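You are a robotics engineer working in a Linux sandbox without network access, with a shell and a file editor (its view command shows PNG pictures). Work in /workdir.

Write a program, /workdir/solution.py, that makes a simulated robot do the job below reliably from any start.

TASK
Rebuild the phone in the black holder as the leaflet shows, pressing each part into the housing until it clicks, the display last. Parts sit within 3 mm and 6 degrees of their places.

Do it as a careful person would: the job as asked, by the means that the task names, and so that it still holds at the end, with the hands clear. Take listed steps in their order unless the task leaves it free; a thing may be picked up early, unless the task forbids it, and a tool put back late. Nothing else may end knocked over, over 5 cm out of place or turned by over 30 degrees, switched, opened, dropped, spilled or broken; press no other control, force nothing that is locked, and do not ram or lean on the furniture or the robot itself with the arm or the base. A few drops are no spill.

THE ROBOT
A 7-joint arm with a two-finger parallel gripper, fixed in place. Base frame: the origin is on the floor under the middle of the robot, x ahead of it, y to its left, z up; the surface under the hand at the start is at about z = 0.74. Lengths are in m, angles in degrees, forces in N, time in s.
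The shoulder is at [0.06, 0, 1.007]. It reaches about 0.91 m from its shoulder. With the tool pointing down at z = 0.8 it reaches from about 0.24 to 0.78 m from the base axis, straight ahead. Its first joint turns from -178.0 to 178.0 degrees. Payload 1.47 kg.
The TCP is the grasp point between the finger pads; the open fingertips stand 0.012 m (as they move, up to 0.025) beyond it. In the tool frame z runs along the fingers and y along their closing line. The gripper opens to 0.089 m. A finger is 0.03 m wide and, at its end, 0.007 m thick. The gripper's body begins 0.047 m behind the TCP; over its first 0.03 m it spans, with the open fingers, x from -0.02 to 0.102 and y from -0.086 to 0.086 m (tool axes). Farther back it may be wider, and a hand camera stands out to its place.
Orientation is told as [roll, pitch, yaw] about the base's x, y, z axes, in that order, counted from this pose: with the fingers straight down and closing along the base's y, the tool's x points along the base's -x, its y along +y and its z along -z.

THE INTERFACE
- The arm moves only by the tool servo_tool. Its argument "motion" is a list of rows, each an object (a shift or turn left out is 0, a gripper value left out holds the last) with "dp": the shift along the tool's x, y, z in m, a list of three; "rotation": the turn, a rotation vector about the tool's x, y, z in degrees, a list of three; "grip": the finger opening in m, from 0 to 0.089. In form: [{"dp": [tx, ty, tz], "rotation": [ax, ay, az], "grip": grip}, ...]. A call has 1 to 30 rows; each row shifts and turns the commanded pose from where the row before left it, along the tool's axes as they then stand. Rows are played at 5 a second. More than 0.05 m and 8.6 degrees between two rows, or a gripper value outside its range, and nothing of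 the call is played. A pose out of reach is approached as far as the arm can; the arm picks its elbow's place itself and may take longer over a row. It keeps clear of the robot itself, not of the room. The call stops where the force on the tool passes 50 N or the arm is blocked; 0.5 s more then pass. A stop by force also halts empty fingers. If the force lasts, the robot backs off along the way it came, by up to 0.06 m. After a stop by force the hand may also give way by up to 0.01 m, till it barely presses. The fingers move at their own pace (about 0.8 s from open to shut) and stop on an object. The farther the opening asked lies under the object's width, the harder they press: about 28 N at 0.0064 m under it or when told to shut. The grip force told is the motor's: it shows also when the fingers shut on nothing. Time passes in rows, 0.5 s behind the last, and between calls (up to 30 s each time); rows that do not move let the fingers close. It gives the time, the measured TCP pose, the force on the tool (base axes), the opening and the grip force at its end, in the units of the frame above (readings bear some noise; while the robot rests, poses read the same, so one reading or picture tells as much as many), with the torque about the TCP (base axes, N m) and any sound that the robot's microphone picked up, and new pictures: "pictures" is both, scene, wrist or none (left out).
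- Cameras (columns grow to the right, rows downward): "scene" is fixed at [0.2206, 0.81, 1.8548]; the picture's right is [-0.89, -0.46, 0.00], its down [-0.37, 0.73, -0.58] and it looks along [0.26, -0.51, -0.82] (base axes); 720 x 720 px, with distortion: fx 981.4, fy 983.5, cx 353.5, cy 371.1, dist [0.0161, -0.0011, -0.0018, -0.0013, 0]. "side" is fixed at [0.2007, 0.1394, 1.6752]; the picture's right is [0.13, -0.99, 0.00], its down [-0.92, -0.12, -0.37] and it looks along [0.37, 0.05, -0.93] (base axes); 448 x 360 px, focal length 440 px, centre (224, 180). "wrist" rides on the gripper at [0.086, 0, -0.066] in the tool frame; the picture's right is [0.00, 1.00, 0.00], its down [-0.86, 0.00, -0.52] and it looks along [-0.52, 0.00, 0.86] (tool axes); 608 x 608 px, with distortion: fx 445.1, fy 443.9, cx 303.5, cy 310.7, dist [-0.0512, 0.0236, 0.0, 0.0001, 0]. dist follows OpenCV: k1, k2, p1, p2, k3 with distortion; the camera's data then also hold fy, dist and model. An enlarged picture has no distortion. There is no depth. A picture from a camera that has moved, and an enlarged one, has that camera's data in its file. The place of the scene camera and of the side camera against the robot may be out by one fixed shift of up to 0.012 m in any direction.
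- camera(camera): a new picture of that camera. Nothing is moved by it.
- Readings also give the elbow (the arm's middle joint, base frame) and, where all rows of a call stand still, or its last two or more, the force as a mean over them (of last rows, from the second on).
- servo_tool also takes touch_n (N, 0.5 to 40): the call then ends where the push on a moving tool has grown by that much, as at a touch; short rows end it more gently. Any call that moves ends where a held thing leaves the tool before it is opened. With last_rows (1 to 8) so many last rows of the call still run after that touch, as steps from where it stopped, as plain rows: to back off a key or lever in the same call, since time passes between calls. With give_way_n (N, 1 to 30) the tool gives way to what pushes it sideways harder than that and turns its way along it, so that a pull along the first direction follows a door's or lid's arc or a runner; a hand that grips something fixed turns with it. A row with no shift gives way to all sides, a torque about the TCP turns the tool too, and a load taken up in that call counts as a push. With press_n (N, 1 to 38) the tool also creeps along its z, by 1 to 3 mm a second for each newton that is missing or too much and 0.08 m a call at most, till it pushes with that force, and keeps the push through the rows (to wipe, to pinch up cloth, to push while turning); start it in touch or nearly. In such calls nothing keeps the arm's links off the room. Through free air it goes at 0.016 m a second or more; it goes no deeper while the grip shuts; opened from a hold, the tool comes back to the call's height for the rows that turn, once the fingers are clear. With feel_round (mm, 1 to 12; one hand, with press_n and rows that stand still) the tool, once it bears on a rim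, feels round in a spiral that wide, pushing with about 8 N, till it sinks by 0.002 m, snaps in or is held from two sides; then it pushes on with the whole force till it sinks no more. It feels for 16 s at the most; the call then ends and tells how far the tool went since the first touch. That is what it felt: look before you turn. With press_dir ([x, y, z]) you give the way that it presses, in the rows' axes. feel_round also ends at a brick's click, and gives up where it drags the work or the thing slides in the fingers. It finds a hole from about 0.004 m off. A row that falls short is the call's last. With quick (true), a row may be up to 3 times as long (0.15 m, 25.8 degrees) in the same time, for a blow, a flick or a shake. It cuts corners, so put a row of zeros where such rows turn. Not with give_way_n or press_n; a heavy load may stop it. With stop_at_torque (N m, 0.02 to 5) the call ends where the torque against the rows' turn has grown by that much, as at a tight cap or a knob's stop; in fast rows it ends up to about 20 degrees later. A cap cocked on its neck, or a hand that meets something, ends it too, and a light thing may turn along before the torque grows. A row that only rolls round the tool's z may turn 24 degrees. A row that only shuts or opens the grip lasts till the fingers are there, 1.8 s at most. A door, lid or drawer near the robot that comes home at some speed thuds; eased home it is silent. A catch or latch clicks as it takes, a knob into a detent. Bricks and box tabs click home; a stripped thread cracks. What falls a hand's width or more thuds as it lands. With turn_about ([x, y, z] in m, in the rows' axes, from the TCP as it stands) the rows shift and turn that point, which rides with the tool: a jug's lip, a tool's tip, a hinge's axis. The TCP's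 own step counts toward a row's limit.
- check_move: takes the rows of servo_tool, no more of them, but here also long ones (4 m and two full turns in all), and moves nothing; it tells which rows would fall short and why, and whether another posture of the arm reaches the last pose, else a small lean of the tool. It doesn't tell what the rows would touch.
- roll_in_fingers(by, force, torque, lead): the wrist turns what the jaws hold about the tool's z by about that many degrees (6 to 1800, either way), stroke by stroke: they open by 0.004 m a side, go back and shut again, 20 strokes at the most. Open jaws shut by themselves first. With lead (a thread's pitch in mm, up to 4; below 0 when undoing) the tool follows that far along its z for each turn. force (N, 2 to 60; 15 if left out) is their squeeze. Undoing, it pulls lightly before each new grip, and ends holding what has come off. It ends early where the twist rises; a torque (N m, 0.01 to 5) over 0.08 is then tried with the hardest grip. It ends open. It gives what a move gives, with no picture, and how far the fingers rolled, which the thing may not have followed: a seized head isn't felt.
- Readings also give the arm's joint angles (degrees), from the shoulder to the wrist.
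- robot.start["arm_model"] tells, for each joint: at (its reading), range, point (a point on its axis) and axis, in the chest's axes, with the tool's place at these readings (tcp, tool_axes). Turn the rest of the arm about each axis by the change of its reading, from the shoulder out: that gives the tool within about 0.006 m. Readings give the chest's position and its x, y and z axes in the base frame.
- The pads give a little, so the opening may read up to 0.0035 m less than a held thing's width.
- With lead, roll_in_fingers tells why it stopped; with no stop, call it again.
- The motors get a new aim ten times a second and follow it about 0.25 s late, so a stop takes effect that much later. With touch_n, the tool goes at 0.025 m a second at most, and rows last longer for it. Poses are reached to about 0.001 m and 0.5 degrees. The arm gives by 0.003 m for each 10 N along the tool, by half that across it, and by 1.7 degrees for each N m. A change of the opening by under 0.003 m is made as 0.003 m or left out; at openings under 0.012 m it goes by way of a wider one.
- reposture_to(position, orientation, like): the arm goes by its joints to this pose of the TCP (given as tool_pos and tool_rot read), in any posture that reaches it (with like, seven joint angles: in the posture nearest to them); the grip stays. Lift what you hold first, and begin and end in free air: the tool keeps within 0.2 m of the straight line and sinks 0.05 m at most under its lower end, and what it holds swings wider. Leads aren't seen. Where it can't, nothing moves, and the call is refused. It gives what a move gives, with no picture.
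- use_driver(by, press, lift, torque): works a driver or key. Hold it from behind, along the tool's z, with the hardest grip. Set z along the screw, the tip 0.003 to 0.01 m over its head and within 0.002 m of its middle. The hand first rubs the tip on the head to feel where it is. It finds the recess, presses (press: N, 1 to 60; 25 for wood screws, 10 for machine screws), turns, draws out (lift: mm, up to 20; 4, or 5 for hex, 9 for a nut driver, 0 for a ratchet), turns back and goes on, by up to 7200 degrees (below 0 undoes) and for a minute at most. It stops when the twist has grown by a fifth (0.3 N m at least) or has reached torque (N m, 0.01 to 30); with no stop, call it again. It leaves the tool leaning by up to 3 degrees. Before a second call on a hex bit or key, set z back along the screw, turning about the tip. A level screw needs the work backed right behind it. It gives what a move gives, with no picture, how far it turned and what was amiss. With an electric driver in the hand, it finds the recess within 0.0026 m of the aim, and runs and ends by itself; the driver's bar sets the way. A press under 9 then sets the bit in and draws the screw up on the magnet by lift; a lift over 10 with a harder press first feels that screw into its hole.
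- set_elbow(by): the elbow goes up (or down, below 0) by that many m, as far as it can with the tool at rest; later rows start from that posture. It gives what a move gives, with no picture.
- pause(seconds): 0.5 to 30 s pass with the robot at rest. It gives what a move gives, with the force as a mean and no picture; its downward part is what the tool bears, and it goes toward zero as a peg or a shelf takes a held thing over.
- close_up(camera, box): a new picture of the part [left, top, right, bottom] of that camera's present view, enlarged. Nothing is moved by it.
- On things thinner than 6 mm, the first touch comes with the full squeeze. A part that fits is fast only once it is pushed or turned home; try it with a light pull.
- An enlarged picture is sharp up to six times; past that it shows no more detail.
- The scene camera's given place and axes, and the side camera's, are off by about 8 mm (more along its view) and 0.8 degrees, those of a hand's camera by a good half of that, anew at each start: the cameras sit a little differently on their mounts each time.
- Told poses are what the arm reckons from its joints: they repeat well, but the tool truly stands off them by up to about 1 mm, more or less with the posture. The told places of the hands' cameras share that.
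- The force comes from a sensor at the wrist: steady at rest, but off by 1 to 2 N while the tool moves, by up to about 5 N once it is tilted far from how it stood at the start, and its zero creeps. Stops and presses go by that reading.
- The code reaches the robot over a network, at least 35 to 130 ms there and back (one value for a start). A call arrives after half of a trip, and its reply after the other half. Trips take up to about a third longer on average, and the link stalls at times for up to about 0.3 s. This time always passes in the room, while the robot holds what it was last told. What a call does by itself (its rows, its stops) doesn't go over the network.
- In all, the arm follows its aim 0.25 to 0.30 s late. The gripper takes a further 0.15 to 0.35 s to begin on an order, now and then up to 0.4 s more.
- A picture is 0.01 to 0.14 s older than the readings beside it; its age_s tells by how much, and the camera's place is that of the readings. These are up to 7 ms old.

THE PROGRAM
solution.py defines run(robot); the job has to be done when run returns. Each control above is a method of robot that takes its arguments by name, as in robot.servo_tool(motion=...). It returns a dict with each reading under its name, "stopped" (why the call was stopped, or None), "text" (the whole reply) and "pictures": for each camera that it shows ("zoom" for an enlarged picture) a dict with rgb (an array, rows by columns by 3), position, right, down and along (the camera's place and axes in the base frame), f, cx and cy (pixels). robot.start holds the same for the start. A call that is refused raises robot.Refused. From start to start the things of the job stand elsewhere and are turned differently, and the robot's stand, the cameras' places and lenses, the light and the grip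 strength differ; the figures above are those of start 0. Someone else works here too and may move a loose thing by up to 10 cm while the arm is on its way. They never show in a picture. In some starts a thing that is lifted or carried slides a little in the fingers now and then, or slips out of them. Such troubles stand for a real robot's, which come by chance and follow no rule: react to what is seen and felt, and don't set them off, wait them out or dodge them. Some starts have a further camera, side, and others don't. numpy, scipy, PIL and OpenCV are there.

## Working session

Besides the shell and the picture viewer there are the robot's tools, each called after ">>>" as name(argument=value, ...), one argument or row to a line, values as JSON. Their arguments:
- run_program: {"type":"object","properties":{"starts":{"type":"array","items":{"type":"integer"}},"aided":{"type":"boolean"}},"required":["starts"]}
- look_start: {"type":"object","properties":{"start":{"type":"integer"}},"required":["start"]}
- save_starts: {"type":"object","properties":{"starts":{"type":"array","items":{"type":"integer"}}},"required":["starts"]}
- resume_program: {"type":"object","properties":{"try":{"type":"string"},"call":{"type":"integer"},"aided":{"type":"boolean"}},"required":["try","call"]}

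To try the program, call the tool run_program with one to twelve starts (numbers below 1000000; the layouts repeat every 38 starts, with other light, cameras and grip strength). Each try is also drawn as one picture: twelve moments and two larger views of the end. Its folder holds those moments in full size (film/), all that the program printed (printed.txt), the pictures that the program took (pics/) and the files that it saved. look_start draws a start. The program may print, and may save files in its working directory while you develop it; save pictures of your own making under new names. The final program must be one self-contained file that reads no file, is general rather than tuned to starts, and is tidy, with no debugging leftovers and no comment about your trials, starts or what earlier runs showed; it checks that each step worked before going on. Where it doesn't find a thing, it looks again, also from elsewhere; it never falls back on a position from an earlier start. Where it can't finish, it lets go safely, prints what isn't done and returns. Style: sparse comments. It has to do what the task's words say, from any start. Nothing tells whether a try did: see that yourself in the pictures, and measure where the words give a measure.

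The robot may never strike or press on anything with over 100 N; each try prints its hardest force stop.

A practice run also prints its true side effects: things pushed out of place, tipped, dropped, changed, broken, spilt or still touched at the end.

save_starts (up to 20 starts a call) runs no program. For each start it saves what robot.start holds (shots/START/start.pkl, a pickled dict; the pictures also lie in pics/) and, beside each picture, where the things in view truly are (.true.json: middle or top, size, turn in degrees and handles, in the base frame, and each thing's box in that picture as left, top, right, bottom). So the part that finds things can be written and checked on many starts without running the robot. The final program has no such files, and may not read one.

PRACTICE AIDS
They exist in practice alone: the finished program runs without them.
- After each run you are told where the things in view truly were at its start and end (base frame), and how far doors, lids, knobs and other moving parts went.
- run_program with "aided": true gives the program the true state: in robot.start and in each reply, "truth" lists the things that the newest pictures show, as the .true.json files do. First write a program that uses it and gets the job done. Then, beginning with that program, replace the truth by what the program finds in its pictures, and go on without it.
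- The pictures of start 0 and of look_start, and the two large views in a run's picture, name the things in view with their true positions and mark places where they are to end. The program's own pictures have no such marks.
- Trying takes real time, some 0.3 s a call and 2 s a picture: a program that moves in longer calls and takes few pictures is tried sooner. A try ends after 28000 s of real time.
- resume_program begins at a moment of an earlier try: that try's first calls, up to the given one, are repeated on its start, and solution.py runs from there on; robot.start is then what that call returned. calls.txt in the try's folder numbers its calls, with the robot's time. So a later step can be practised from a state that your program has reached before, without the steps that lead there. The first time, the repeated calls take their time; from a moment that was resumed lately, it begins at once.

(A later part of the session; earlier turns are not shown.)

```bash
cd /workdir && cat src/c_view.py
```

```text
# ---------------------------------------------------------------- pictures

class View:
    """A picture with its camera; mount corrects the told place of the camera and gain its colour cast."""

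    def __init__(self, picture, mount=np.eye(4), gain=1.0):
        self.rgb = np.ascontiguousarray(np.minimum(picture["rgb"] * gain, 255), np.float32)
        self.told = shift(*np.multiply(picture["position"], 1000.0))
        axes = np.array([picture["right"], picture["down"], picture["along"]], float).T
        self.told[:3, :3] = Rotation.from_matrix(axes).as_matrix()
        self.pose = self.told @ mount
        self.f = np.array([picture["f"], picture.get("fy", picture["f"])], float)
        self.centre = np.array([picture["cx"], picture["cy"]]) - 0.5
        self.dist = picture.get("dist")
        self.clear = np.ones(self.rgb.shape[:2], np.uint8)
        self.blurred = {}

    def project(self, points):
        c = apply(inv(self.pose), points)
        xy = np.clip(c[..., :2] / np.maximum(c[..., 2:], 1.0), -2, 2)
        if self.dist is not None:
            k1, k2, p1, p2, k3 = self.dist
            x, y = xy[..., 0], xy[..., 1]
            r2 = x * x + y * y
            g = 1 + r2 * (k1 + r2 * (k2 + r2 * k3))
            xy = np.stack([x * g + 2 * p1 * x * y + p2 * (r2 + 2 * x * x), y * g + p1 * (r2 + 2 * y * y) + 2 * p2 * x * y], -1)
        return xy * self.f + self.centre

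    def scale_at(self, points):
        """Pixels to the mm."""
        return self.f[0] / np.maximum(apply(inv(self.pose), points)[..., 2], 1.0)

    def at_height(self, pose, z):
        """The pose moved along the line of sight."""
        ray = pose[:3, 3] - self.pose[:3, 3]
        return shift(*ray / ray[2] * (z - pose[2, 3])) @ pose

    def covered(self, corners):
        hull = cv2.convexHull(self.project(corners).round().astype(np.int32))
        return cv2.fillConvexPoly(np.zeros_like(self.clear), hull, 1)

    def hide(self, corners):
        self.clear &= 1 - self.covered(corners)

    def sample(self, uv, blur):
        """Colours at a 2-D array of picture points, and whether they can be seen."""
        blur = max(round(blur * 2) / 2, 0.5)
        if blur not in self.blurred:
            self.blurred[blur] = cv2.GaussianBlur(self.rgb, (0, 0), blur)
        uv = uv.astype(np.float32)
        return (cv2.remap(self.blurred[blur], uv, None, cv2.INTER_LINEAR, borderMode=cv2.BORDER_REPLICATE),
                cv2.remap(self.clear, uv, None, cv2.INTER_NEAREST) > 0)


Edges = namedtuple("Edges", "view index points found across seen")


def find_edges(view, part, pose, reach):
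    """Looks for each of the part's edges within reach of where this pose puts it."""
    e = part.edges
    eye = apply(inv(pose), view.pose[:3, 3])
    points = np.c_[e[:, :2], np.where(((eye[:2] - e[:, :2]) * e[:, 2:4]).sum(1) > 0, e[:, 4], e[:, 5])]
    normals = np.c_[e[:, 2:4], np.zeros(len(e))]
    uv = view.project(apply(pose, points))
    along = view.project(apply(pose, points + 0.1 * np.cross([0, 0, 1], normals))) - uv
    along /= np.maximum(norm(along), 1e-9)[:, None]
    across = along[:, ::-1] * [-1, 1]
    scale = view.scale_at(apply(pose, points))
    half = max(reach * np.median(scale), 3.0)
    offsets = np.linspace(-half, half, 21)
    step = offsets[1] - offsets[0]
    line = uv[:, None] + offsets[:, None] * across[:, None]
    colours, clear = zip(*[view.sample(line + k * max(step, 1.5) * along[:, None], min(max(0.7 * step, 1.0), 3.0)) for k in (-1, 0, 1)])
    slope = np.gradient(np.mean(colours, 0), axis=1) / min(step, 1.4)
    strength = np.where(e[:, 9:] < 0, norm(slope), (slope * e[:, None, 6:9]).sum(-1))
    rows = np.arange(len(e))
    best = np.argmax((strength * clear[1] * (1 - 0.5 * (offsets / half) ** 2))[:, 1:-1], 1) + 1
    before, peak, after = (strength[rows, best + k] for k in (-1, 0, 1))
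    exact = offsets[best] + step * np.clip(0.5 * (after - before) / np.maximum(2 * peak - before - after, 1e-6), -1, 1)
    seen = clear[1][:, 6:15].all(1)
    good = seen & (peak > np.minimum(2.5, 0.8 + 0.04 * colours[1].mean((1, 2))))
    found = uv + exact[:, None] * across
    return Edges(view, rows[good], points[good], found[good], (across / scale[:, None])[good], seen)


def misfit(edges, pose):
    return ((edges.view.project(apply(pose, edges.points)) - edges.found) * edges.across).sum(1)


Fit = namedtuple("Fit", "pose agreement visible edges")

# How far a pose may stray from the guess, in the part's axes: three shifts and three turns.
LEVEL = (9, 9, 0.001, 0.001, 0.001, 20)
RAISED = (9, 9, 9, 0.001, 0.001, 20)
TIPPED = (9, 9, 1, 12, 12, 8)
FREE = (9, 9, 9, 20, 20, 20)


def fit_pose(views, part, guess, freedom=LEVEL, reach=1.2):
    """Fits the part's edges to the pictures; agreement is the share of the edges in sight that match."""
    freedom = np.array(freedom, float)
    if part.period == 0:
        freedom[5] = 0.001
    x = np.zeros(6)
    grain = max(0.06, 0.7 / max(v.scale_at(guess[:3, 3]) for v in views))
    for reach in np.geomspace(reach, 0.35, 3 if reach < 2 else 5):
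        edges = [find_edges(v, part, guess @ from_vector(x), reach) for v in views]

        def errors(at):
            return np.concatenate([misfit(e, guess @ from_vector(at)) for e in edges])

        r = errors(x)
        jac = np.stack([(errors(x + d) - r) / 0.01 for d in np.eye(6) * 0.01], 1)
        move = np.zeros(6)
        for spread in np.geomspace(max(reach / 2, grain), max(reach / 6, grain), 6):
            weight = 1 / (1 + ((r + jac @ move) / spread) ** 2) ** 2 / (3 * spread) ** 2
            move = -np.linalg.solve(jac.T * weight @ jac + np.diag(freedom ** -2), jac.T @ (weight * r) + x / freedom ** 2)
        x += move
    seen = sum(e.seen.sum() for e in edges)
    agreement = (abs(errors(x)) < 2 * grain).sum() / max(seen, 1)
    return Fit(guess @ from_vector(x), agreement, seen / len(part.edges) / len(views), edges)


def support(fit):
    return fit.agreement * fit.visible


def grid_on(plane, width, height, scale):
    """Points of a plane as the pixels of a picture from above."""
    xs = (np.arange(2 * int(width * scale / 2) + 1) - int(width * scale / 2)) / scale
    ys = (np.arange(2 * int(height * scale / 2) + 1) - int(height * scale / 2)) / scale
    x, y = np.meshgrid(xs, -ys)
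    return apply(plane, np.stack([x, y, 0 * x], -1))


def from_above(view, plane, width, height, scale):
    points = grid_on(plane, width, height, scale)
    return (*view.sample(view.project(points), 0.4 * view.scale_at(plane[:3, 3]) / scale), points)


def ramp(value, zero, one):
    return np.clip((value - zero) / (one - zero), 0, 1)


def likeness(rgb, scale=1.0):
    """For each colour, how well each pixel shows it. Glare makes black grey and bright colours pale."""
    hue, sat, val = cv2.split(cv2.cvtColor(rgb, cv2.COLOR_RGB2HSV))
    plain = ramp(sat + 0.15 * ramp(abs(hue - 40), 25, 15), 0.40, 0.28)
    around = cv2.morphologyEx(val, cv2.MORPH_CLOSE, np.ones((2 * int(4.5 * scale) + 1,) * 2, np.uint8))
    like = {"black": np.maximum(ramp(val, 140, 70), ramp(val / (around + 1), 0.8, 0.6)) * ramp((sat - 0.2) * val, 14, 5),
            "silver": plain * ramp(val, 60, 85), "grey": plain * ramp(val, 35, 55) * ramp(val, 220, 170)}
    glare = ramp(val, 180, 255)
    for name, (centre, spread, least) in HUES.items():
        like[name] = (ramp(abs(wrap(hue - centre)) - 9 * glare ** 2, spread + 6, spread)
                      * ramp(sat * (1 + 0.6 * glare), least - 0.14, least) * ramp(val, 25, 45))
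    slope = np.hypot(*map(norm, np.gradient(cv2.GaussianBlur(rgb, (0, 0), 0.3 * scale), 1 / scale, axis=(0, 1))))
    like["smooth"] = np.float32(ramp(slope / (val + 25), 0.16, 0.08))
    like["edgeless"] = cv2.erode(like["smooth"], np.ones((2, 2), np.uint8))
    return like


def probes(part, scale):
    """Points on the part for each look that it should have there."""
    points = grid_on(np.eye(4), part.w, part.h, 2 * scale)[..., :2].reshape(-1, 2)
    inside = -outside_by(points, 0, 0, part.w, part.h, part.r)
    areas = {part.colour: inside * scale > 0.7, "smooth": (inside > 1.6) & part.overturned}
    for mark in part.marks:
        distance = outside_by(points, *mark[1:6]) * scale
        areas = {colour: area & (distance > 0.7) for colour, area in areas.items()}
        if min(mark.w, mark.h) * scale > 4.5:
            areas[mark.colour] = areas.get(mark.colour, False) | (distance < -0.7)
    chance = np.random.default_rng(0)
    return {colour: chance.permutation(points[area])[:60 if colour == part.colour else 30]
            for colour, area in areas.items() if area.sum() > 12}


Sighting = namedtuple("Sighting", "quality pose")


def search(view, part, guess, radius, yaws, scale, count=1, apart=0.6):
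    """The poses near the guess that best show the part's colours; apart is how much its outline counts."""
    size = 2 * (radius + part.radius) + 12 / scale
    rgb, clear, points = from_above(view, guess @ shift(z=part.thick), size, size, scale)
    like = {colour: np.where(clear, image, np.float32(0.25)) for colour, image in likeness(rgb, scale).items()}
    areas = probes(part, min(scale, view.scale_at(guess[:3, 3])))
    rim = outline(0, 0, part.w, part.h, part.r, (part.w + part.h) / 16)[0]
    places = apply(inv(guess), points)[..., :2].reshape(-1, 2)
    window = np.ones((int(2 * part.radius * scale),) * 2, np.uint8)
    hopeful = np.min([cv2.dilate(like[colour], window) for colour in areas], 0).ravel() > 0.5
    index = np.union1d(np.flatnonzero(hopeful & (abs(places).max(1) <= radius)), [len(places) // 2])

    def share(colour, offsets, yaw):
        steps = (offsets @ turn(z=yaw)[:2, :2].T * scale).round().astype(int) @ [1, -len(clear)]
        return sum(like[colour].take(index + step) for step in steps) / len(steps)

    scores = np.array([(1 - apart * share("edgeless", rim, yaw))
                       * np.prod([share(*area, yaw) + 0.01 for area in areas.items()], 0) ** (1 / len(areas)) for yaw in yaws])
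    best, hits = scores.max(0), []
    for _ in range(count):
        near = norm(places[index] - places[index[best.argmax()]]) < min(part.w, part.h) / 2
        rows, columns = np.nonzero(scores[:, near] >= best.max() - 0.01)
        yaw = yaws[scores[:, best.argmax()].argmax()]
        yaw += np.median(np.clip(wrap(np.take(yaws, rows) - yaw, part.period or 360), -10, 10))
        hits.append(Sighting(best.max(), guess @ lying(*places[index[near]][columns].mean(0), 0, yaw)))
        best[near] = 0
    return hits


def candidates(view, part, guess, radius, count):
    step = 5 if part.big else 10
    yaws = np.arange(0, max(part.period, 1), step) - part.period // (2 * step) * step
    scale = np.clip(36 / part.radius, 0.6, 2)
    return [hit for hit in search(view, part, guess, radius, yaws, scale, count) if hit.quality > 0.25]


def fit_leaning(view, part, guess, rise):
    """Fits a part that may lean, and lie higher or lower than guessed by about rise, from many first poses."""
    chance, best = np.random.default_rng(0), Fit(guess, 0, 0, None)
    spread = np.array([1, 1, 0, min(18, 600 / part.h), min(18, 600 / part.w), 2])
    freedom = (*FREE[:2], rise, *FREE[3:])
    for k in range(40 if part.big else 10):
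        start = (best.pose if k % 2 else guess) @ from_vector(chance.normal(0, spread / (1 + k % 2)))
        start = view.at_height(start, start[2, 3] + chance.normal(0, rise / (1 + k % 2)))
        fit = fit_pose([view], part, fit_pose([view], part, start, freedom, 3 if part.big else 2).pose, freedom)
        best = max(best, fit, key=support)
        if best.agreement > 0.9 or k > 9 and not 0.3 < best.agreement < 0.75:
            break
    return best


def examine(view, part, guess, freedom):
    """Fits the part from a rough pose; the quality tells how well both edges and colours match."""

    def merit(fit):
        change = inv(guess) @ fit.pose
        return support(fit) * (1 - min(0.03 * tilt_of(change) * part.big + 0.02 * norm(change[:2, 3]), 0.15))

    scale = min(64 / part.radius, 4)
    pose = search(view, part, guess, 4, np.arange(-6, 7, 2) if part.period else [0], scale)[0].pose
    wide = [fit_pose([view], part, pose, first, 4) for first in (RAISED, freedom) if part.big]
    fit = max(wide + [fit_pose([view], part, start, freedom) for start in [pose, guess] + [f.pose for f in wide]], key=merit)
    if fit.agreement < 0.75 and (freedom != LEVEL or part.thin):
        other = fit_leaning(view, part, pose, freedom[2])
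        if merit(other) > merit(fit) and (part.big or other.agreement > 0.85):
            fit = other
    colours = search(view, part, fit.pose, 0, [0], scale, apart=0)[0].quality
    return Sighting(fit.agreement * min(2 * fit.visible, 1) * colours ** 0.3, fit.pose)
```

```bash
cd /workdir && cat src/d_hand.py src/e_bench.py
```

```text
# ---------------------------------------------------------------- the arm

DOWN = turn(y=180)
SHOULDER = np.array([60.0, 0.0, 1007.0])
FINGER = 14.5  # half a fingertip's width
BODY = lattice([-20, 108], range(-60, 61, 10), [-47])  # the lower edges of the gripper's body


def tip_length(opening):
    """How far the fingertips stand beyond the TCP at this opening."""
    return np.interp(opening, [0, 10, 20, 32, 45, 60, 75, 89], [23.6, 24.4, 24.5, 24.1, 22.8, 20.5, 16.6, 11.6])


def fingertips(pose, opening, wider=0.0):
    """Points on the ends and lower edges of the fingers, from this opening to a wider one."""
    ys = np.arange(opening / 2 + 1, (opening + wider) / 2 + 8.5, 1.2)
    ends = lattice(np.linspace(-FINGER, FINGER, 21), [*ys, *-ys], [0])
    edges = lattice([-FINGER, FINGER], [*ys, *-ys], range(-16, 0, 2))
    return apply(pose @ shift(z=tip_length(opening)), np.r_[ends, edges])


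def lowest(pose, opening):
    half = opening / 2 + 8
    return apply(pose, lattice([-FINGER, FINGER], [-half, half], [tip_length(opening)]))[:, 2].min()


def azimuth(point):
    return heading(point[:2] - SHOULDER[:2])


def lean_of(pose):
    """The turn that takes straight down to the tool's axis."""
    axis = np.cross([0, 0, -1], pose[:3, 2])
    return axis / max(norm(axis), 1e-9) * tilt_of(pose)


def twist_of(pose):
    """The wrist's turn: 0 with the hand camera on the far side, near 180 at the last joint's ends."""
    return wrap(yaw_of(turn(*-lean_of(pose)) @ pose) - azimuth(pose[:3, 3]))


def to_polar(pose):
    point = pose[:3, 3]
    return np.r_[azimuth(point), norm(point[:2] - SHOULDER[:2]), point[2], twist_of(pose), lean_of(pose)]


def from_polar(bearing, radius, z, twist, *lean):
    point = apply(lying(*SHOULDER[:2], z, bearing), [radius, 0, 0])
    return shift(*point) @ turn(*lean) @ turn(z=bearing + twist) @ turn(x=180)


def strain(pose):
    """A cost that rises toward the ends of the arm's reach and of the wrist's turn, and toward a straight wrist."""
    axis = pose[:3, 2]
    wrist = pose[:3, 3] - 247 * axis - SHOULDER
    across = wrist - wrist @ axis * axis
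    wrist -= 76 * across / max(norm(across), 1)
    stretch, twist = norm(wrist), abs(twist_of(pose))
    dip = 0.22 + np.arccos(min((stretch ** 2 + 351 ** 2 - 298 ** 2) / (702 * stretch), 1)) - np.arcsin(wrist[2] / stretch)
    bend = -axis @ np.r_[np.sin(dip) * wrist[:2] / norm(wrist[:2]), np.cos(dip)]
    return (5 * max(stretch - 632, 0) + 150 * max(0.25 - bend, 0)
            + 5 * max(twist + tilt_of(pose) - 163, 0) + 0.05 * max(twist - 100, 0) + 0.002 * twist)


class Hand:
    def __init__(self, robot):
        self.robot = robot
        self.clicks = 0
        self.note(robot.start)
        self.aim = self.pose.copy()
        self.chance = np.random.default_rng(0)

    def note(self, reply):
        self.pose = shift(*np.multiply(reply["tool_pos"], 1000.0))
        self.pose[:3, :3] = Rotation.from_euler("xyz", reply["tool_rot"], degrees=True).as_matrix() @ DOWN[:3, :3]
        self.opening = reply["grip_width"] * 1000.0
        self.squeeze = reply["finger_force"]
        self.tip = lowest(self.pose, self.opening)
        self.force = np.array(reply.get("mean force", reply["ft_force"]), float)
        self.joints = reply["joint angles"]
        self.stopped = reply["stopped"]
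        self.clicks += str(reply.get("heard")).count("snap")
        log_reply(self, reply)  #DEV

    def play(self, poses, grip=None, **options):
        """Runs through the poses, one a row. Returns whether it got to the end."""
        for first in range(0, len(poses), 30):
            rows, last = [], self.aim
            for pose in poses[first:first + 30]:
                v = to_vector(inv(last) @ pose)
                rows.append({"dp": (v[:3] / 1000).tolist(), "rotation": v[3:].tolist()})
                last = pose
            if grip is not None and first == 0:
                rows[0]["grip"] = float(np.clip(grip, 0, 88.8)) / 1000
            self.note(self.robot.servo_tool(motion=rows, **options))
            if self.stopped:
                way = last[:3, 3] - self.aim[:3, 3]
                way /= max(norm(way), 1e-9)
                last = shift(*way * (way @ (self.pose[:3, 3] - self.aim[:3, 3]))) @ self.aim
            off, angle = gap(last, self.pose)
            arrived = off < 2 + 0.8 * norm(self.force) and angle < 1.5 + 0.1 * norm(self.force)
            self.aim = last if arrived and "press_n" not in options else self.pose.copy()
            if self.stopped or off > 6 + 0.8 * norm(self.force) or angle > 5:
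                return False
        return True

    def line(self, goal, step=40.0, start=None):
        """Rows toward the goal, round the base and never across the last joint's end."""
        a, b = to_polar(self.aim if start is None else start), to_polar(goal)
        d = b - a
        length = norm([np.radians(d[0]) * max(a[1], b[1]), d[1], d[2]])
        count = int(max(length / step, (abs(d[0] + d[3]) + norm(d[4:])) / 8)) + 1
        return [from_polar(*v) for v in np.linspace(a, b, count + 1)[1:]]

    def move(self, goal, step=40.0, **options):
        return self.play(self.line(goal, step), **options)

    def settle(self, goal, across=1.0, up=1.0, grip=None):
        """Comes to rest at goal. The arm stops a little off by chance, so it steps back and tries again."""
        way, force = self.line(goal, 20), self.force
        for _ in range(10):
            if not self.play(way + [goal] * 2, grip) or self.force[2] > force[2] + 4:
                return False
            miss = self.pose[:3, 3] - goal[:3, 3]
            self.aim = self.aim @ from_vector(to_vector(inv(self.aim) @ self.pose) * np.repeat([0.5, 0.25], 3))
            if norm(miss[:2]) < across and abs(miss[2]) < up and gap(goal, self.pose)[1] < 0.6:
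                break
            way, grip = [shift(z=2) @ goal @ from_vector(self.chance.uniform(-1, 1, 6) * [1.5, 1.2, 1, 0.7, 0.7, 0.7]), goal], None
        return True

    def grip(self, opening):
        self.play([self.aim] * 3, grip=opening)

    def feel_down(self, distance, force=2):
        """Sinks slowly. Returns whether it touched something."""
        self.move(shift(z=-distance) @ self.aim, 1, touch_n=force)
        return bool(self.stopped)

    def push(self, limit, done):
        """Pushes down ever harder until done() or the limit, easing the sideways force, and lets up again."""
        start = self.aim
        for _ in range(15):
            if done() or norm(self.force) > limit or not self.play([shift(*0.15 * self.force[:2], -3) @ self.aim] * 3):
                break
        log("push", to_vector(inv(start) @ self.pose), self.force, done())  #DEV
        self.play([start, shift(z=4) @ start])

    def rise(self, distance, step=20):
        self.move(shift(z=distance) @ self.aim, step)

    def raise_elbow(self):
        if abs(self.joints[2]) > 25:
            self.note(self.robot.set_elbow(by=0.2))
            self.aim = self.pose.copy()

    def untangle(self):
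        if abs(self.joints[2]) > 75 or abs(self.joints[4]) > 110:
            self.rise(max(SHOULDER[2] - 60 - self.aim[2, 3], 0), 40)
            self.face(azimuth(self.pose[:3, 3]))

    def face(self, bearing):
        """Takes up a plain posture, elbow up, high over the table."""
        goal = from_polar(bearing, 400, SHOULDER[2] + 50, 0, 0, 0, 0)
        angles = Rotation.from_matrix((goal @ DOWN)[:3, :3]).as_euler("xyz", degrees=True)
        self.note(self.robot.reposture_to(position=(goal[:3, 3] / 1000).tolist(), orientation=angles.tolist(),
                                          like=[float(bearing), 10, 0, 100, 0, 70, 0]))
        self.aim = goal


# ---------------------------------------------------------------- the bench

# Something that stands on the table: the pose of its top and its size.
Block = namedtuple("Block", "pose w h")
PLATE_HEIGHT, POST_HEIGHT, TRAY_HEIGHT, PEDESTAL_HEIGHT, TRAVEL_HEIGHT = 14, 20.6, 4, 12, 42
PLATE_TINT = (0.9, 1.0, 1.1)
HOLDER_SHAPE = [(0, 0, PLATE_HEIGHT, HOLDER.w, HOLDER.h), *[(0, y, POST_HEIGHT, 22, 6) for y in (-67, 67)],
                *[(x, y, POST_HEIGHT, 6, 19) for x in (-33, 33) for y in (-30.5, 30.5)]]
HOUSING_SHAPE = [(0, 0, 3.1, 60, 128), *[(x, 0, 5.2, 1.7, 128) for x in (-29.15, 29.15)],
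                 *[(0, y, 5.2, 60, 1.7) for y in (-63.15, 63.15)]]


def level(pose):
    return lying(*pose[:3, 3], yaw_of(pose))


def block_of(part, pose):
    return Block(lying(*pose[:2, 3], part.corners(pose)[:, 2].max(), yaw_of(pose)), part.w, part.h)


def block_round(points, z):
    (x, y), (w, h), yaw = cv2.minAreaRect(np.float32(points[:, :2]))
    return Block(lying(x, y, z, yaw), w, h)


def corners_of(block):
    return apply(block.pose, lattice([-block.w / 2, block.w / 2], [-block.h / 2, block.h / 2], [0]))


def beyond(block, points):
    return outside_by(apply(inv(block.pose), points), 0, 0, block.w, block.h, 0)


def blobs(mask, thinnest, least):
    """The connected areas of a mask, the largest first."""
    mask = cv2.morphologyEx(np.uint8(mask), cv2.MORPH_OPEN, np.ones((thinnest, thinnest), np.uint8))
    labels = cv2.connectedComponents(mask)[1]
    sizes = np.bincount(labels.ravel())
    return [labels == k for k in np.argsort(-sizes) if k and sizes[k] > least]


def blue_areas(view, plane, size, scale):
    rgb, clear, points = from_above(view, plane, size, size, scale)
    blue = (likeness(rgb)["blue"] > 0.7) & clear & (rgb[..., 2] > 85) & (norm(points[..., :2] - SHOULDER[:2]) < 920)
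    return [points[area] for area in blobs(blue, int(10 * scale), 4000 * scale ** 2)]


class Bench:
    """What the robot has seen of the table, and the safe ways over it."""

    def __init__(self, robot, hand):
        self.robot, self.hand = robot, hand
        self.lens = View(robot.start["pictures"]["wrist"])
        self.camera = inv(hand.pose) @ self.lens.told
        self.mount, self.gain = np.eye(4), np.ones(3)
        self.table, self.doubt = 740.0, 4.0
        self.holder = self.phone = self.overview = self.hint = None
        self.unknown = np.zeros((600, 600))
        self.trays, self.pedestals, self.unnamed, self.tried, self.fitted, self.places = [], [], [], [], [], {}

    # ------------------------------------------------------------ getting about

    def blocks(self, without=None):
        blocks = self.trays + self.pedestals + self.unnamed
        blocks += [block_of(part, pose) for part, pose in self.places.items() if part is not without]
        blocks += [block_of(part, self.seat(part)) for part in self.fitted]
        for pose, shape in ((self.holder, HOLDER_SHAPE), (self.phone, HOUSING_SHAPE)):
            blocks += [Block(pose @ shift(x, y, z), w, h) for x, y, z, w, h in shape if pose is not None]
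        return blocks

    def ground(self, points, without=None):
        return np.max([np.where(beyond(block, points) < 0.5, block.pose[2, 3], self.table) for block in self.blocks(without)], 0)

    def floor(self, part, pose):
        """The height of what is known to be under the middle of a part."""
        return self.ground(apply(pose, lattice([-2, 2], [-2, 2], [0])), part).max()

    def could_lie(self, part, pose):
        """Whether a part that seems to be at this pose is neither sunk in nor afloat."""
        floor, doubt = self.floor(part, pose), 4 + norm(pose[:3, 3] - self.lens.pose[:3, 3]) / 100
        return part.big or floor - doubt < pose[2, 3] < max(floor, self.table + PEDESTAL_HEIGHT) + doubt + 4

    def relief(self, pose, without, reach=80):
        """A quick way to tell how far points near this pose would sink into the ground."""
        corner, steps = pose[:3, 3] - reach, range(2 * reach + 1)
        heights = self.ground(corner + lattice(steps, steps, [0]), without).reshape(len(steps), -1)
        return lambda points: (heights[tuple(np.clip(np.rint(points - corner).astype(int), 0, 2 * reach).T[:2])] - points[:, 2]).max()

    def seat(self, part):
        phone = self.holder @ shift(z=PLATE_HEIGHT) if self.phone is None else self.phone
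        return phone @ shift(*SEATS.get(part, ()))

    def clear_patch(self, radius):
        options = []
        for spot in apply(self.holder, lattice(range(-160, 161, 20), range(-260, -79, 20), [0])):
            rgb, clear, points = from_above(self.overview, shift(*spot), 2 * radius, 2 * radius, 0.3)
            near = norm(points - spot) < radius
            cost = rgb[near].std(0).mean() + 30 * (1 - clear[near].mean()) + 20 * (self.ground(points[near]).max() - self.table)
            cost += 0.1 * norm(spot - self.holder[:3, 3]) + 0.1 * max(420 - norm(spot[:2] - SHOULDER[:2]), 0)
            options.append((cost, tuple(spot)))
        return min(options)[1]

    def chart(self):
        """Maps how far each point lies beyond the holder and the trays, where tall things may stand."""
        known = np.zeros((600, 600), np.uint8)
        for block in self.trays + [block_of(HOLDER, self.holder)]:
            cv2.fillConvexPoly(known, cv2.convexHull(np.int32(np.r_[corners_of(block), [SHOULDER]][:, :2] / 4 + 300)), 1)
        known = cv2.morphologyEx(known, cv2.MORPH_CLOSE, cv2.getStructuringElement(cv2.MORPH_ELLIPSE, (45, 45)))
        self.unknown = 4 * cv2.distanceTransform(1 - known, cv2.DIST_L2, 5)

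    def remoteness(self, points):
        columns, rows = np.int32(points[..., :2] / 4 + 300).T
        return self.unknown[rows, columns]

    def overhang(self, pose, opening):
        """How much higher the gripper's body would have to be to clear a leaning leaflet wherever it stood."""
        half = 48 + opening / 2
        body = apply(pose, [*lattice([-25, 25], [-half, half], [-47]), (108, -50, -47), (108, 50, -47), (-50, 0, -250)])
        return max((self.table + np.minimum(2 * self.remoteness(body), 290) - body[:, 2]).max(), 0.0)

    def drawn_back(self, pose, opening):
        for _ in range(30):
            if self.overhang(pose, opening):
                way = apply(self.holder, [0, -120, 0])[:2] - pose[:2, 3]
                pose = shift(*way * 12 / max(norm(way), 12)) @ pose
        return pose

    def go(self, goal, grip=None, load=None):
        """Travels over the parts to the goal, slowly and low with a load (its corners); beyond the known area it feels its way."""
        hand = self.hand
        opening = max(hand.opening, grip or 0)
        if load is None:
            hand.untangle()
            step, height, load = 40, self.table + TRAVEL_HEIGHT, [(0, 0, tip_length(20))]
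        else:
            step, height = 25, max(block.pose[2, 3] for block in self.blocks()) + 7

        def raised(pose):
            low = min(lowest(pose, hand.opening), apply(pose, load)[:, 2].min())
            return shift(z=max(height + min(self.overhang(pose, opening), 30) - low, 0)) @ pose

        ends = [raised(hand.aim), raised(goal)]
        inner = [self.drawn_back(pose, opening) for pose in ends]
        stops = [hand.aim, ends[0], inner[0]] + [raised(self.drawn_back(pose, opening)) for pose in hand.line(inner[1], step - 1, inner[0])]
        legs = [hand.line(b, step, a) for a, b in zip(stops, stops[1:])]
        done = gap(hand.aim, ends[0])[0] < 0.1 or hand.play(legs[0])
        done = done and hand.play(sum(legs[1:], []), grip)
        hand.raise_elbow()
        if done and inner[1] is not ends[1]:
            done = hand.play(hand.line(ends[1], 5) + hand.line(goal, 5, ends[1]), touch_n=6)
        if not (done and hand.settle(goal, 1.5, 1.5)):
            raise Trouble("the hand did not get where it was going")

    # ------------------------------------------------------------ looking

    def look(self, points):
        """A picture from the hand, enlarged to these points, with the fingers masked."""
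        hand = self.hand
        self.lens.pose = hand.pose @ self.camera @ self.mount
        size = len(self.lens.rgb)
        uv = np.clip(self.lens.project(points), 0, size)
        side = int(np.clip(np.ptp(uv, axis=0).max(), size / 6 + 1, size))
        left, top = np.clip((uv.min(0) + uv.max(0) - side) / 2, 0, size - side).astype(int).tolist()
        reply = self.robot.close_up(camera="wrist", box=[left, top, left + side, top + side])
        view = View(reply["pictures"]["zoom"], self.mount, self.gain)
        tip, half = tip_length(hand.opening), hand.opening / 2
        doubt = self.doubt
        for sign in (-1, 1):
            view.hide(apply(hand.pose, lattice([-16 - doubt, 16 + doubt], [sign * (half - doubt), sign * (half + 10 + doubt)], [tip - 40, tip + doubt])))
            view.hide(apply(hand.pose, lattice([-14, 20 + doubt], [sign * half, sign * (half + 20 + doubt)], [tip - 80, tip - 20])))
            view.hide(apply(hand.pose, lattice([-14, 22 + doubt], [sign * half, sign * (half + 45)], [tip - 80, tip - 45])))
        log_view(view, reply)  #DEV
        return view

    def aim_camera(self, point, distance, twist, lean):
        """Goes where the hand camera has the point at this distance, a little above the picture's middle."""
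        bearing = azimuth(point)
        pose = from_polar(bearing, 0, 0, twist, *apply(turn(z=bearing), [0, -lean, 0]))
        pose = shift(*point - apply(pose @ self.camera, [0, -0.1 * distance, distance])) @ pose
        while strain(pose) > 10 and to_polar(pose)[1] > 400:
            pose = from_polar(*to_polar(pose) - 10 * np.eye(7)[1])
        self.go(self.drawn_back(pose, 89), grip=89)

    def overlook(self, point, height=450):
        """Looks straight down on the point."""
        radius = np.clip(norm(point[:2] - SHOULDER[:2]), 430, 800)
        self.aim_camera(apply(lying(*SHOULDER[:2], self.table, azimuth(point)), [radius, 0, 0]), height, 0, 28)

    def look_round(self, point, radius):
        return self.look(lattice([-radius, 0, radius], [-radius, 0, radius], [0]) @ turn(z=azimuth(point))[:3, :3].T + [*point[:2], self.table])

    def sight(self, part, guess, radius, freedom=None, least=0.35):
        """The pose of the part if a new picture shows it within radius of the guess, else None."""
        freedom = freedom or (FREE if part.big else RAISED)
        view = self.look(part.corners(guess, radius + 3))
        log_case("sight", (part.name, part.w, part.thick, len(part.marks)), guess, radius, freedom)  #DEV
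        found = [examine(view, part, guess, freedom)]
        if found[0].quality < 0.7 and radius > 4:
            others = [hit.pose for hit in candidates(view, part, level(guess), radius, 2)]
            found += [examine(view, part, pose, freedom) for pose in others + [found[0].pose @ turn(z=180)] * part.big]
        log("sight", part, [(round(float(f.quality), 2), to_vector(inv(guess) @ f.pose)) for f in found])  #DEV
        found = [f for f in found if f.quality > least and abs(f.pose[2, 3] - guess[2, 3]) < 30]
        return max(found, key=lambda f: f.quality).pose if found else None

    def scan(self, point, radius, parts, within=None):
        """Searches round the point for the parts that are missing, and checks each find in an enlarged picture."""
        view = self.look_round(point, radius)
        if within:
            view.clear &= view.covered(corners_of(within))
            for part, pose in self.places.items():
                view.hide(part.corners(pose, 3))
        for part, pose in self.finds(view, point, radius, parts, 0.5):
            self.places[part] = pose
            view.hide(part.corners(pose, 3))
        return view

    def finds(self, view, point, radius, parts, least):
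        plane = lying(*point[:2], self.table + PEDESTAL_HEIGHT - 2, yaw_of(self.holder))
        log_case("scan", [p.name for p in parts], plane, radius)  #DEV
        hits = [(*hit, part) for part in parts if part not in self.places
                for hit in candidates(view, FROM_AFAR.get(part, part), plane, radius, 2 if part.big else 6)]
        for score, guess, part in sorted(hits, key=lambda hit: -hit[0]):
            look = FROM_AFAR.get(part, part)
            if part not in self.places and score > least:
                guess = view.at_height(guess, max(guess[2, 3], self.floor(part, guess)))
                pose = self.sight(look, guess, 5, least=0.8 if look.overturned else 0.6)
                if pose is not None and self.could_lie(part, pose) and not (part.overturned and self.is_known(view, part, pose)):
                    yield part, pose

    def is_known(self, view, face, pose):
        """Whether a plain face that seems to be at this pose is only a known patch of its colour."""
        things = {HOLDER: self.holder, **self.places, **{part: self.seat(part) for part in self.fitted}}.items()
        patches = [Block(at @ shift(m.x, m.y, m.z), m.w, m.h) for part, at in things for m in part.marks if m.colour == face.colour]
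        patches += [block_of(part, at) for part, at in things if part.colour == face.colour]
        patches += [Block(self.holder @ shift(x, y, z), w + 4, h + 4) for x, y, z, w, h in HOLDER_SHAPE]
        top = pose @ shift(z=face.thick)
        return any(beyond(patch, view.at_height(top, patch.pose[2, 3])[:3, 3]) < 0 for patch in patches if patch.h < 2 * face.radius + 15)

    def is_on_table(self, face, pose, spot):
        """Tells a stray part from its picture on the leaflet by a look from another side, and returns over the spot."""
        if self.remoteness(pose[:3, 3]) < 25:
            return True
        self.aim_camera(pose[:3, 3], 400, 0, 48)
        seen = self.sight(FROM_AFAR.get(face, face), pose, 4, least=0.55)
        self.overlook(spot)
        return seen is not None

    def is_upright(self, part, pose):
        """Whether a part whose outline was found at this pose shows its marks after all."""
        look = FROM_AFAR.get(part, part)
        return any(self.sight(look, pose @ turn(z=yaw), 4, FREE, 0.6) is not None for yaw in (0, 180))

    def lose(self, part):
        self.hint = self.places.pop(part)[:3, 3]

    def locate(self, part):
        """Returns the part, or its wrong face if it has turned over. A missing one is sought all over the bench."""
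        faces = WRONG_FACES[part]
        for face in [part, *faces]:
            if face in self.places:
                return face
        first = [tray.pose[:3, 3] for tray in self.trays] if self.hint is None else [self.hint]
        around = apply(self.holder, lattice([-400, -200, 0, 200, 400], [-200, 0, 200], [0]))
        for spot in first + sorted(around, key=lambda spot: norm(spot - [*first, self.holder[:3, 3]][0])):
            self.overlook(spot)
            radius = 280 if part.big else 150
            view = self.look_round(spot, radius)
            finds = [self.finds(view, spot, radius, [face], 0.7 if face.overturned else 0.25) for face in [part, *faces]]
            for face, pose in itertools.chain(*finds):
                # A plain face is easily mistaken, so each find is tried only twice.
                fresh = face is part or sum(norm(pose[:2, 3] - point) < 4 for point in self.tried) < 2
                if fresh and self.is_on_table(face, pose, spot):
                    if face in faces[:1] and self.is_upright(part, pose):
                        face = part
                    self.places[face] = pose
                    self.tried.append(pose[:2, 3])
                    self.unnamed = [block for block in self.unnamed if beyond(block, pose[:3, 3]) > face.radius]
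                    log("found", face, face.thick, to_vector(pose))  #DEV
                    return face
        self.tried = []
        raise Lost(f"the {part} is nowhere to be seen")

    # ------------------------------------------------------------ the first survey

    def find_holder(self):
        areas = blue_areas(View(self.robot.start["pictures"]["scene"]), shift(300, 0, self.table), 1800, 0.4)
        spots = [np.concatenate(areas).mean(0)] if areas else []
        spots += [apply(lying(*SHOULDER[:2], 0, bearing), [560, 0, 0]) for bearing in (0, 35, -35, -70, 70, -105, 105)]
        for spot in spots:
            self.hand.face(azimuth(spot))
            self.overlook(spot + apply(turn(z=azimuth(spot)), [40, 0, 0]), 480)
            self.overview = self.look_round(spot, 500)
            for hit in candidates(self.overview, HOLDER, lying(*spot[:2], self.table, 0), 280, 2):
                self.holder = self.sight(HOLDER, hit.pose, 10)
                if self.holder is not None:
                    return
        raise Trouble("the holder is nowhere to be seen")

    def calibrate(self):
        """Finds how the camera sits on the hand and its colour cast, from views of the holder and one touch of its plate."""
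        hand, shots, casts, touches = self.hand, [], [], []

        def errors(x):
            mount, holder = from_vector(x[:6]), lying(*x[6:])
            off = [to_vector(inv(holder) @ told @ mount @ seen) / np.repeat([0.4, 0.2], 3) for told, seen in shots]
            height = [((shots[k][0] @ mount @ shots[k][1])[2, 3] + PLATE_HEIGHT - z) / 0.05 for k, z in touches]
            return np.r_[np.ravel(off), height, x[:6] / np.repeat([6, 0.7], 3)]

        def shoot():
            view = self.look(HOLDER.corners(self.holder, 15))
            guesses = [hit.pose for hit in search(view, HOLDER, level(self.holder), 25, [-3, 0, 3], 0.6)] + [self.holder]
            best = max((examine(view, HOLDER, guess, FREE) for guess in guesses), key=lambda f: f.quality)
            if best.quality > 0.6:
                shots.append((view.told, inv(view.pose) @ best.pose))
                rgb, clear, _ = from_above(view, best.pose @ shift(z=PLATE_HEIGHT), 90, 130, 0.5)
                casts.append((np.median(rgb[clear], 0) + 1) / self.gain / PLATE_TINT)
            log("shot", best.quality, to_vector(best.pose))  #DEV
            return best.quality > 0.6

        def solve():
            x = least_squares(errors, np.r_[to_vector(self.mount), self.holder[:3, 3], yaw_of(self.holder)], loss="soft_l1").x
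            self.mount, self.holder = from_vector(x[:6]), lying(*x[6:])
            self.gain = np.mean(casts) / np.mean(casts, 0)
            log("gain", self.gain)  #DEV
            log("mount", x, errors(x)[:-6])  #DEV

        for twist, lean, distance in ((0, 25, 260), (-95, 0, 230), (95, 0, 230), (60, 0, 260), (-60, 0, 260), (0, 10, 300)):
            if len(shots) < 3:
                self.aim_camera(self.holder[:3, 3], distance, twist, lean)
                if shoot():
                    solve()
        self.table = self.holder[2, 3]
        self.scan(self.holder[:3, 3], 110, [BATTERY])
        spots = [self.holder @ lying(0, y, PLATE_HEIGHT + tip_length(0), 90) @ turn(x=180) for y in (0, -20, -40, 20)]
        for pose in sorted(spots, key=lambda p: self.ground(fingertips(p, 0, 10)).max()):
            self.go(shift(z=22) @ pose, grip=0)
            hand.move(shift(z=6) @ pose, 3, touch_n=3)
            touched = hand.stopped or hand.feel_down(14)
            tip = hand.tip
            hand.rise(8)
            hand.grip(89)
            if touched and abs(tip - lowest(pose, 0)) < 4 and shoot():
                touches.append((len(shots) - 1, tip))
                break
        if len(shots) < 4 or not touches:
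            raise Trouble("the hand camera could not be calibrated")
        solve()
        self.table, self.doubt = self.holder[2, 3], 0.4

    def survey_tray(self, point):
        self.overlook(point)
        view = self.scan(point, 310, [HOUSING, BOARD, BATTERY, DISPLAY])
        plane = shift(*point[:2], self.table + TRAY_HEIGHT)
        areas = blue_areas(view, plane, 560, 0.6)
        if not areas:
            return
        tray = block_round(min(areas, key=lambda area: norm(area.mean(0) - point)), plane[2, 3])
        self.trays.append(tray)
        view = self.scan(tray.pose[:3, 3], 165, [part for part in SEATS if not part.big], tray)
        rgb, clear, points = from_above(view, tray.pose @ shift(z=10), tray.w - 16, tray.h - 16, 1)
        other = clear & (likeness(rgb)["blue"] < 0.2)
        self.unnamed += [block_round(points[area], self.table + PEDESTAL_HEIGHT + 3) for area in blobs(other, 3, 30)]
        log("tray", to_vector(tray.pose), tray[1:], [(to_vector(b.pose), b[1:]) for b in self.unnamed])  #DEV

    def survey(self):
        self.find_holder()
        self.calibrate()
        self.overview.pose = self.overview.told @ self.mount
        for area in blue_areas(self.overview, self.holder @ shift(z=TRAY_HEIGHT), 900, 0.5)[:2]:
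            self.survey_tray(area.mean(0))
        if HOUSING in self.places:
            # The battery's pedestal stands beside the housing; when bare it is blue on blue.
            self.pedestals.append(Block(level(self.places[HOUSING]) @ shift(-84.5, 8), 31, 80))
        self.chart()
        log("places", {part: to_vector(pose) for part, pose in self.places.items()})  #DEV
```

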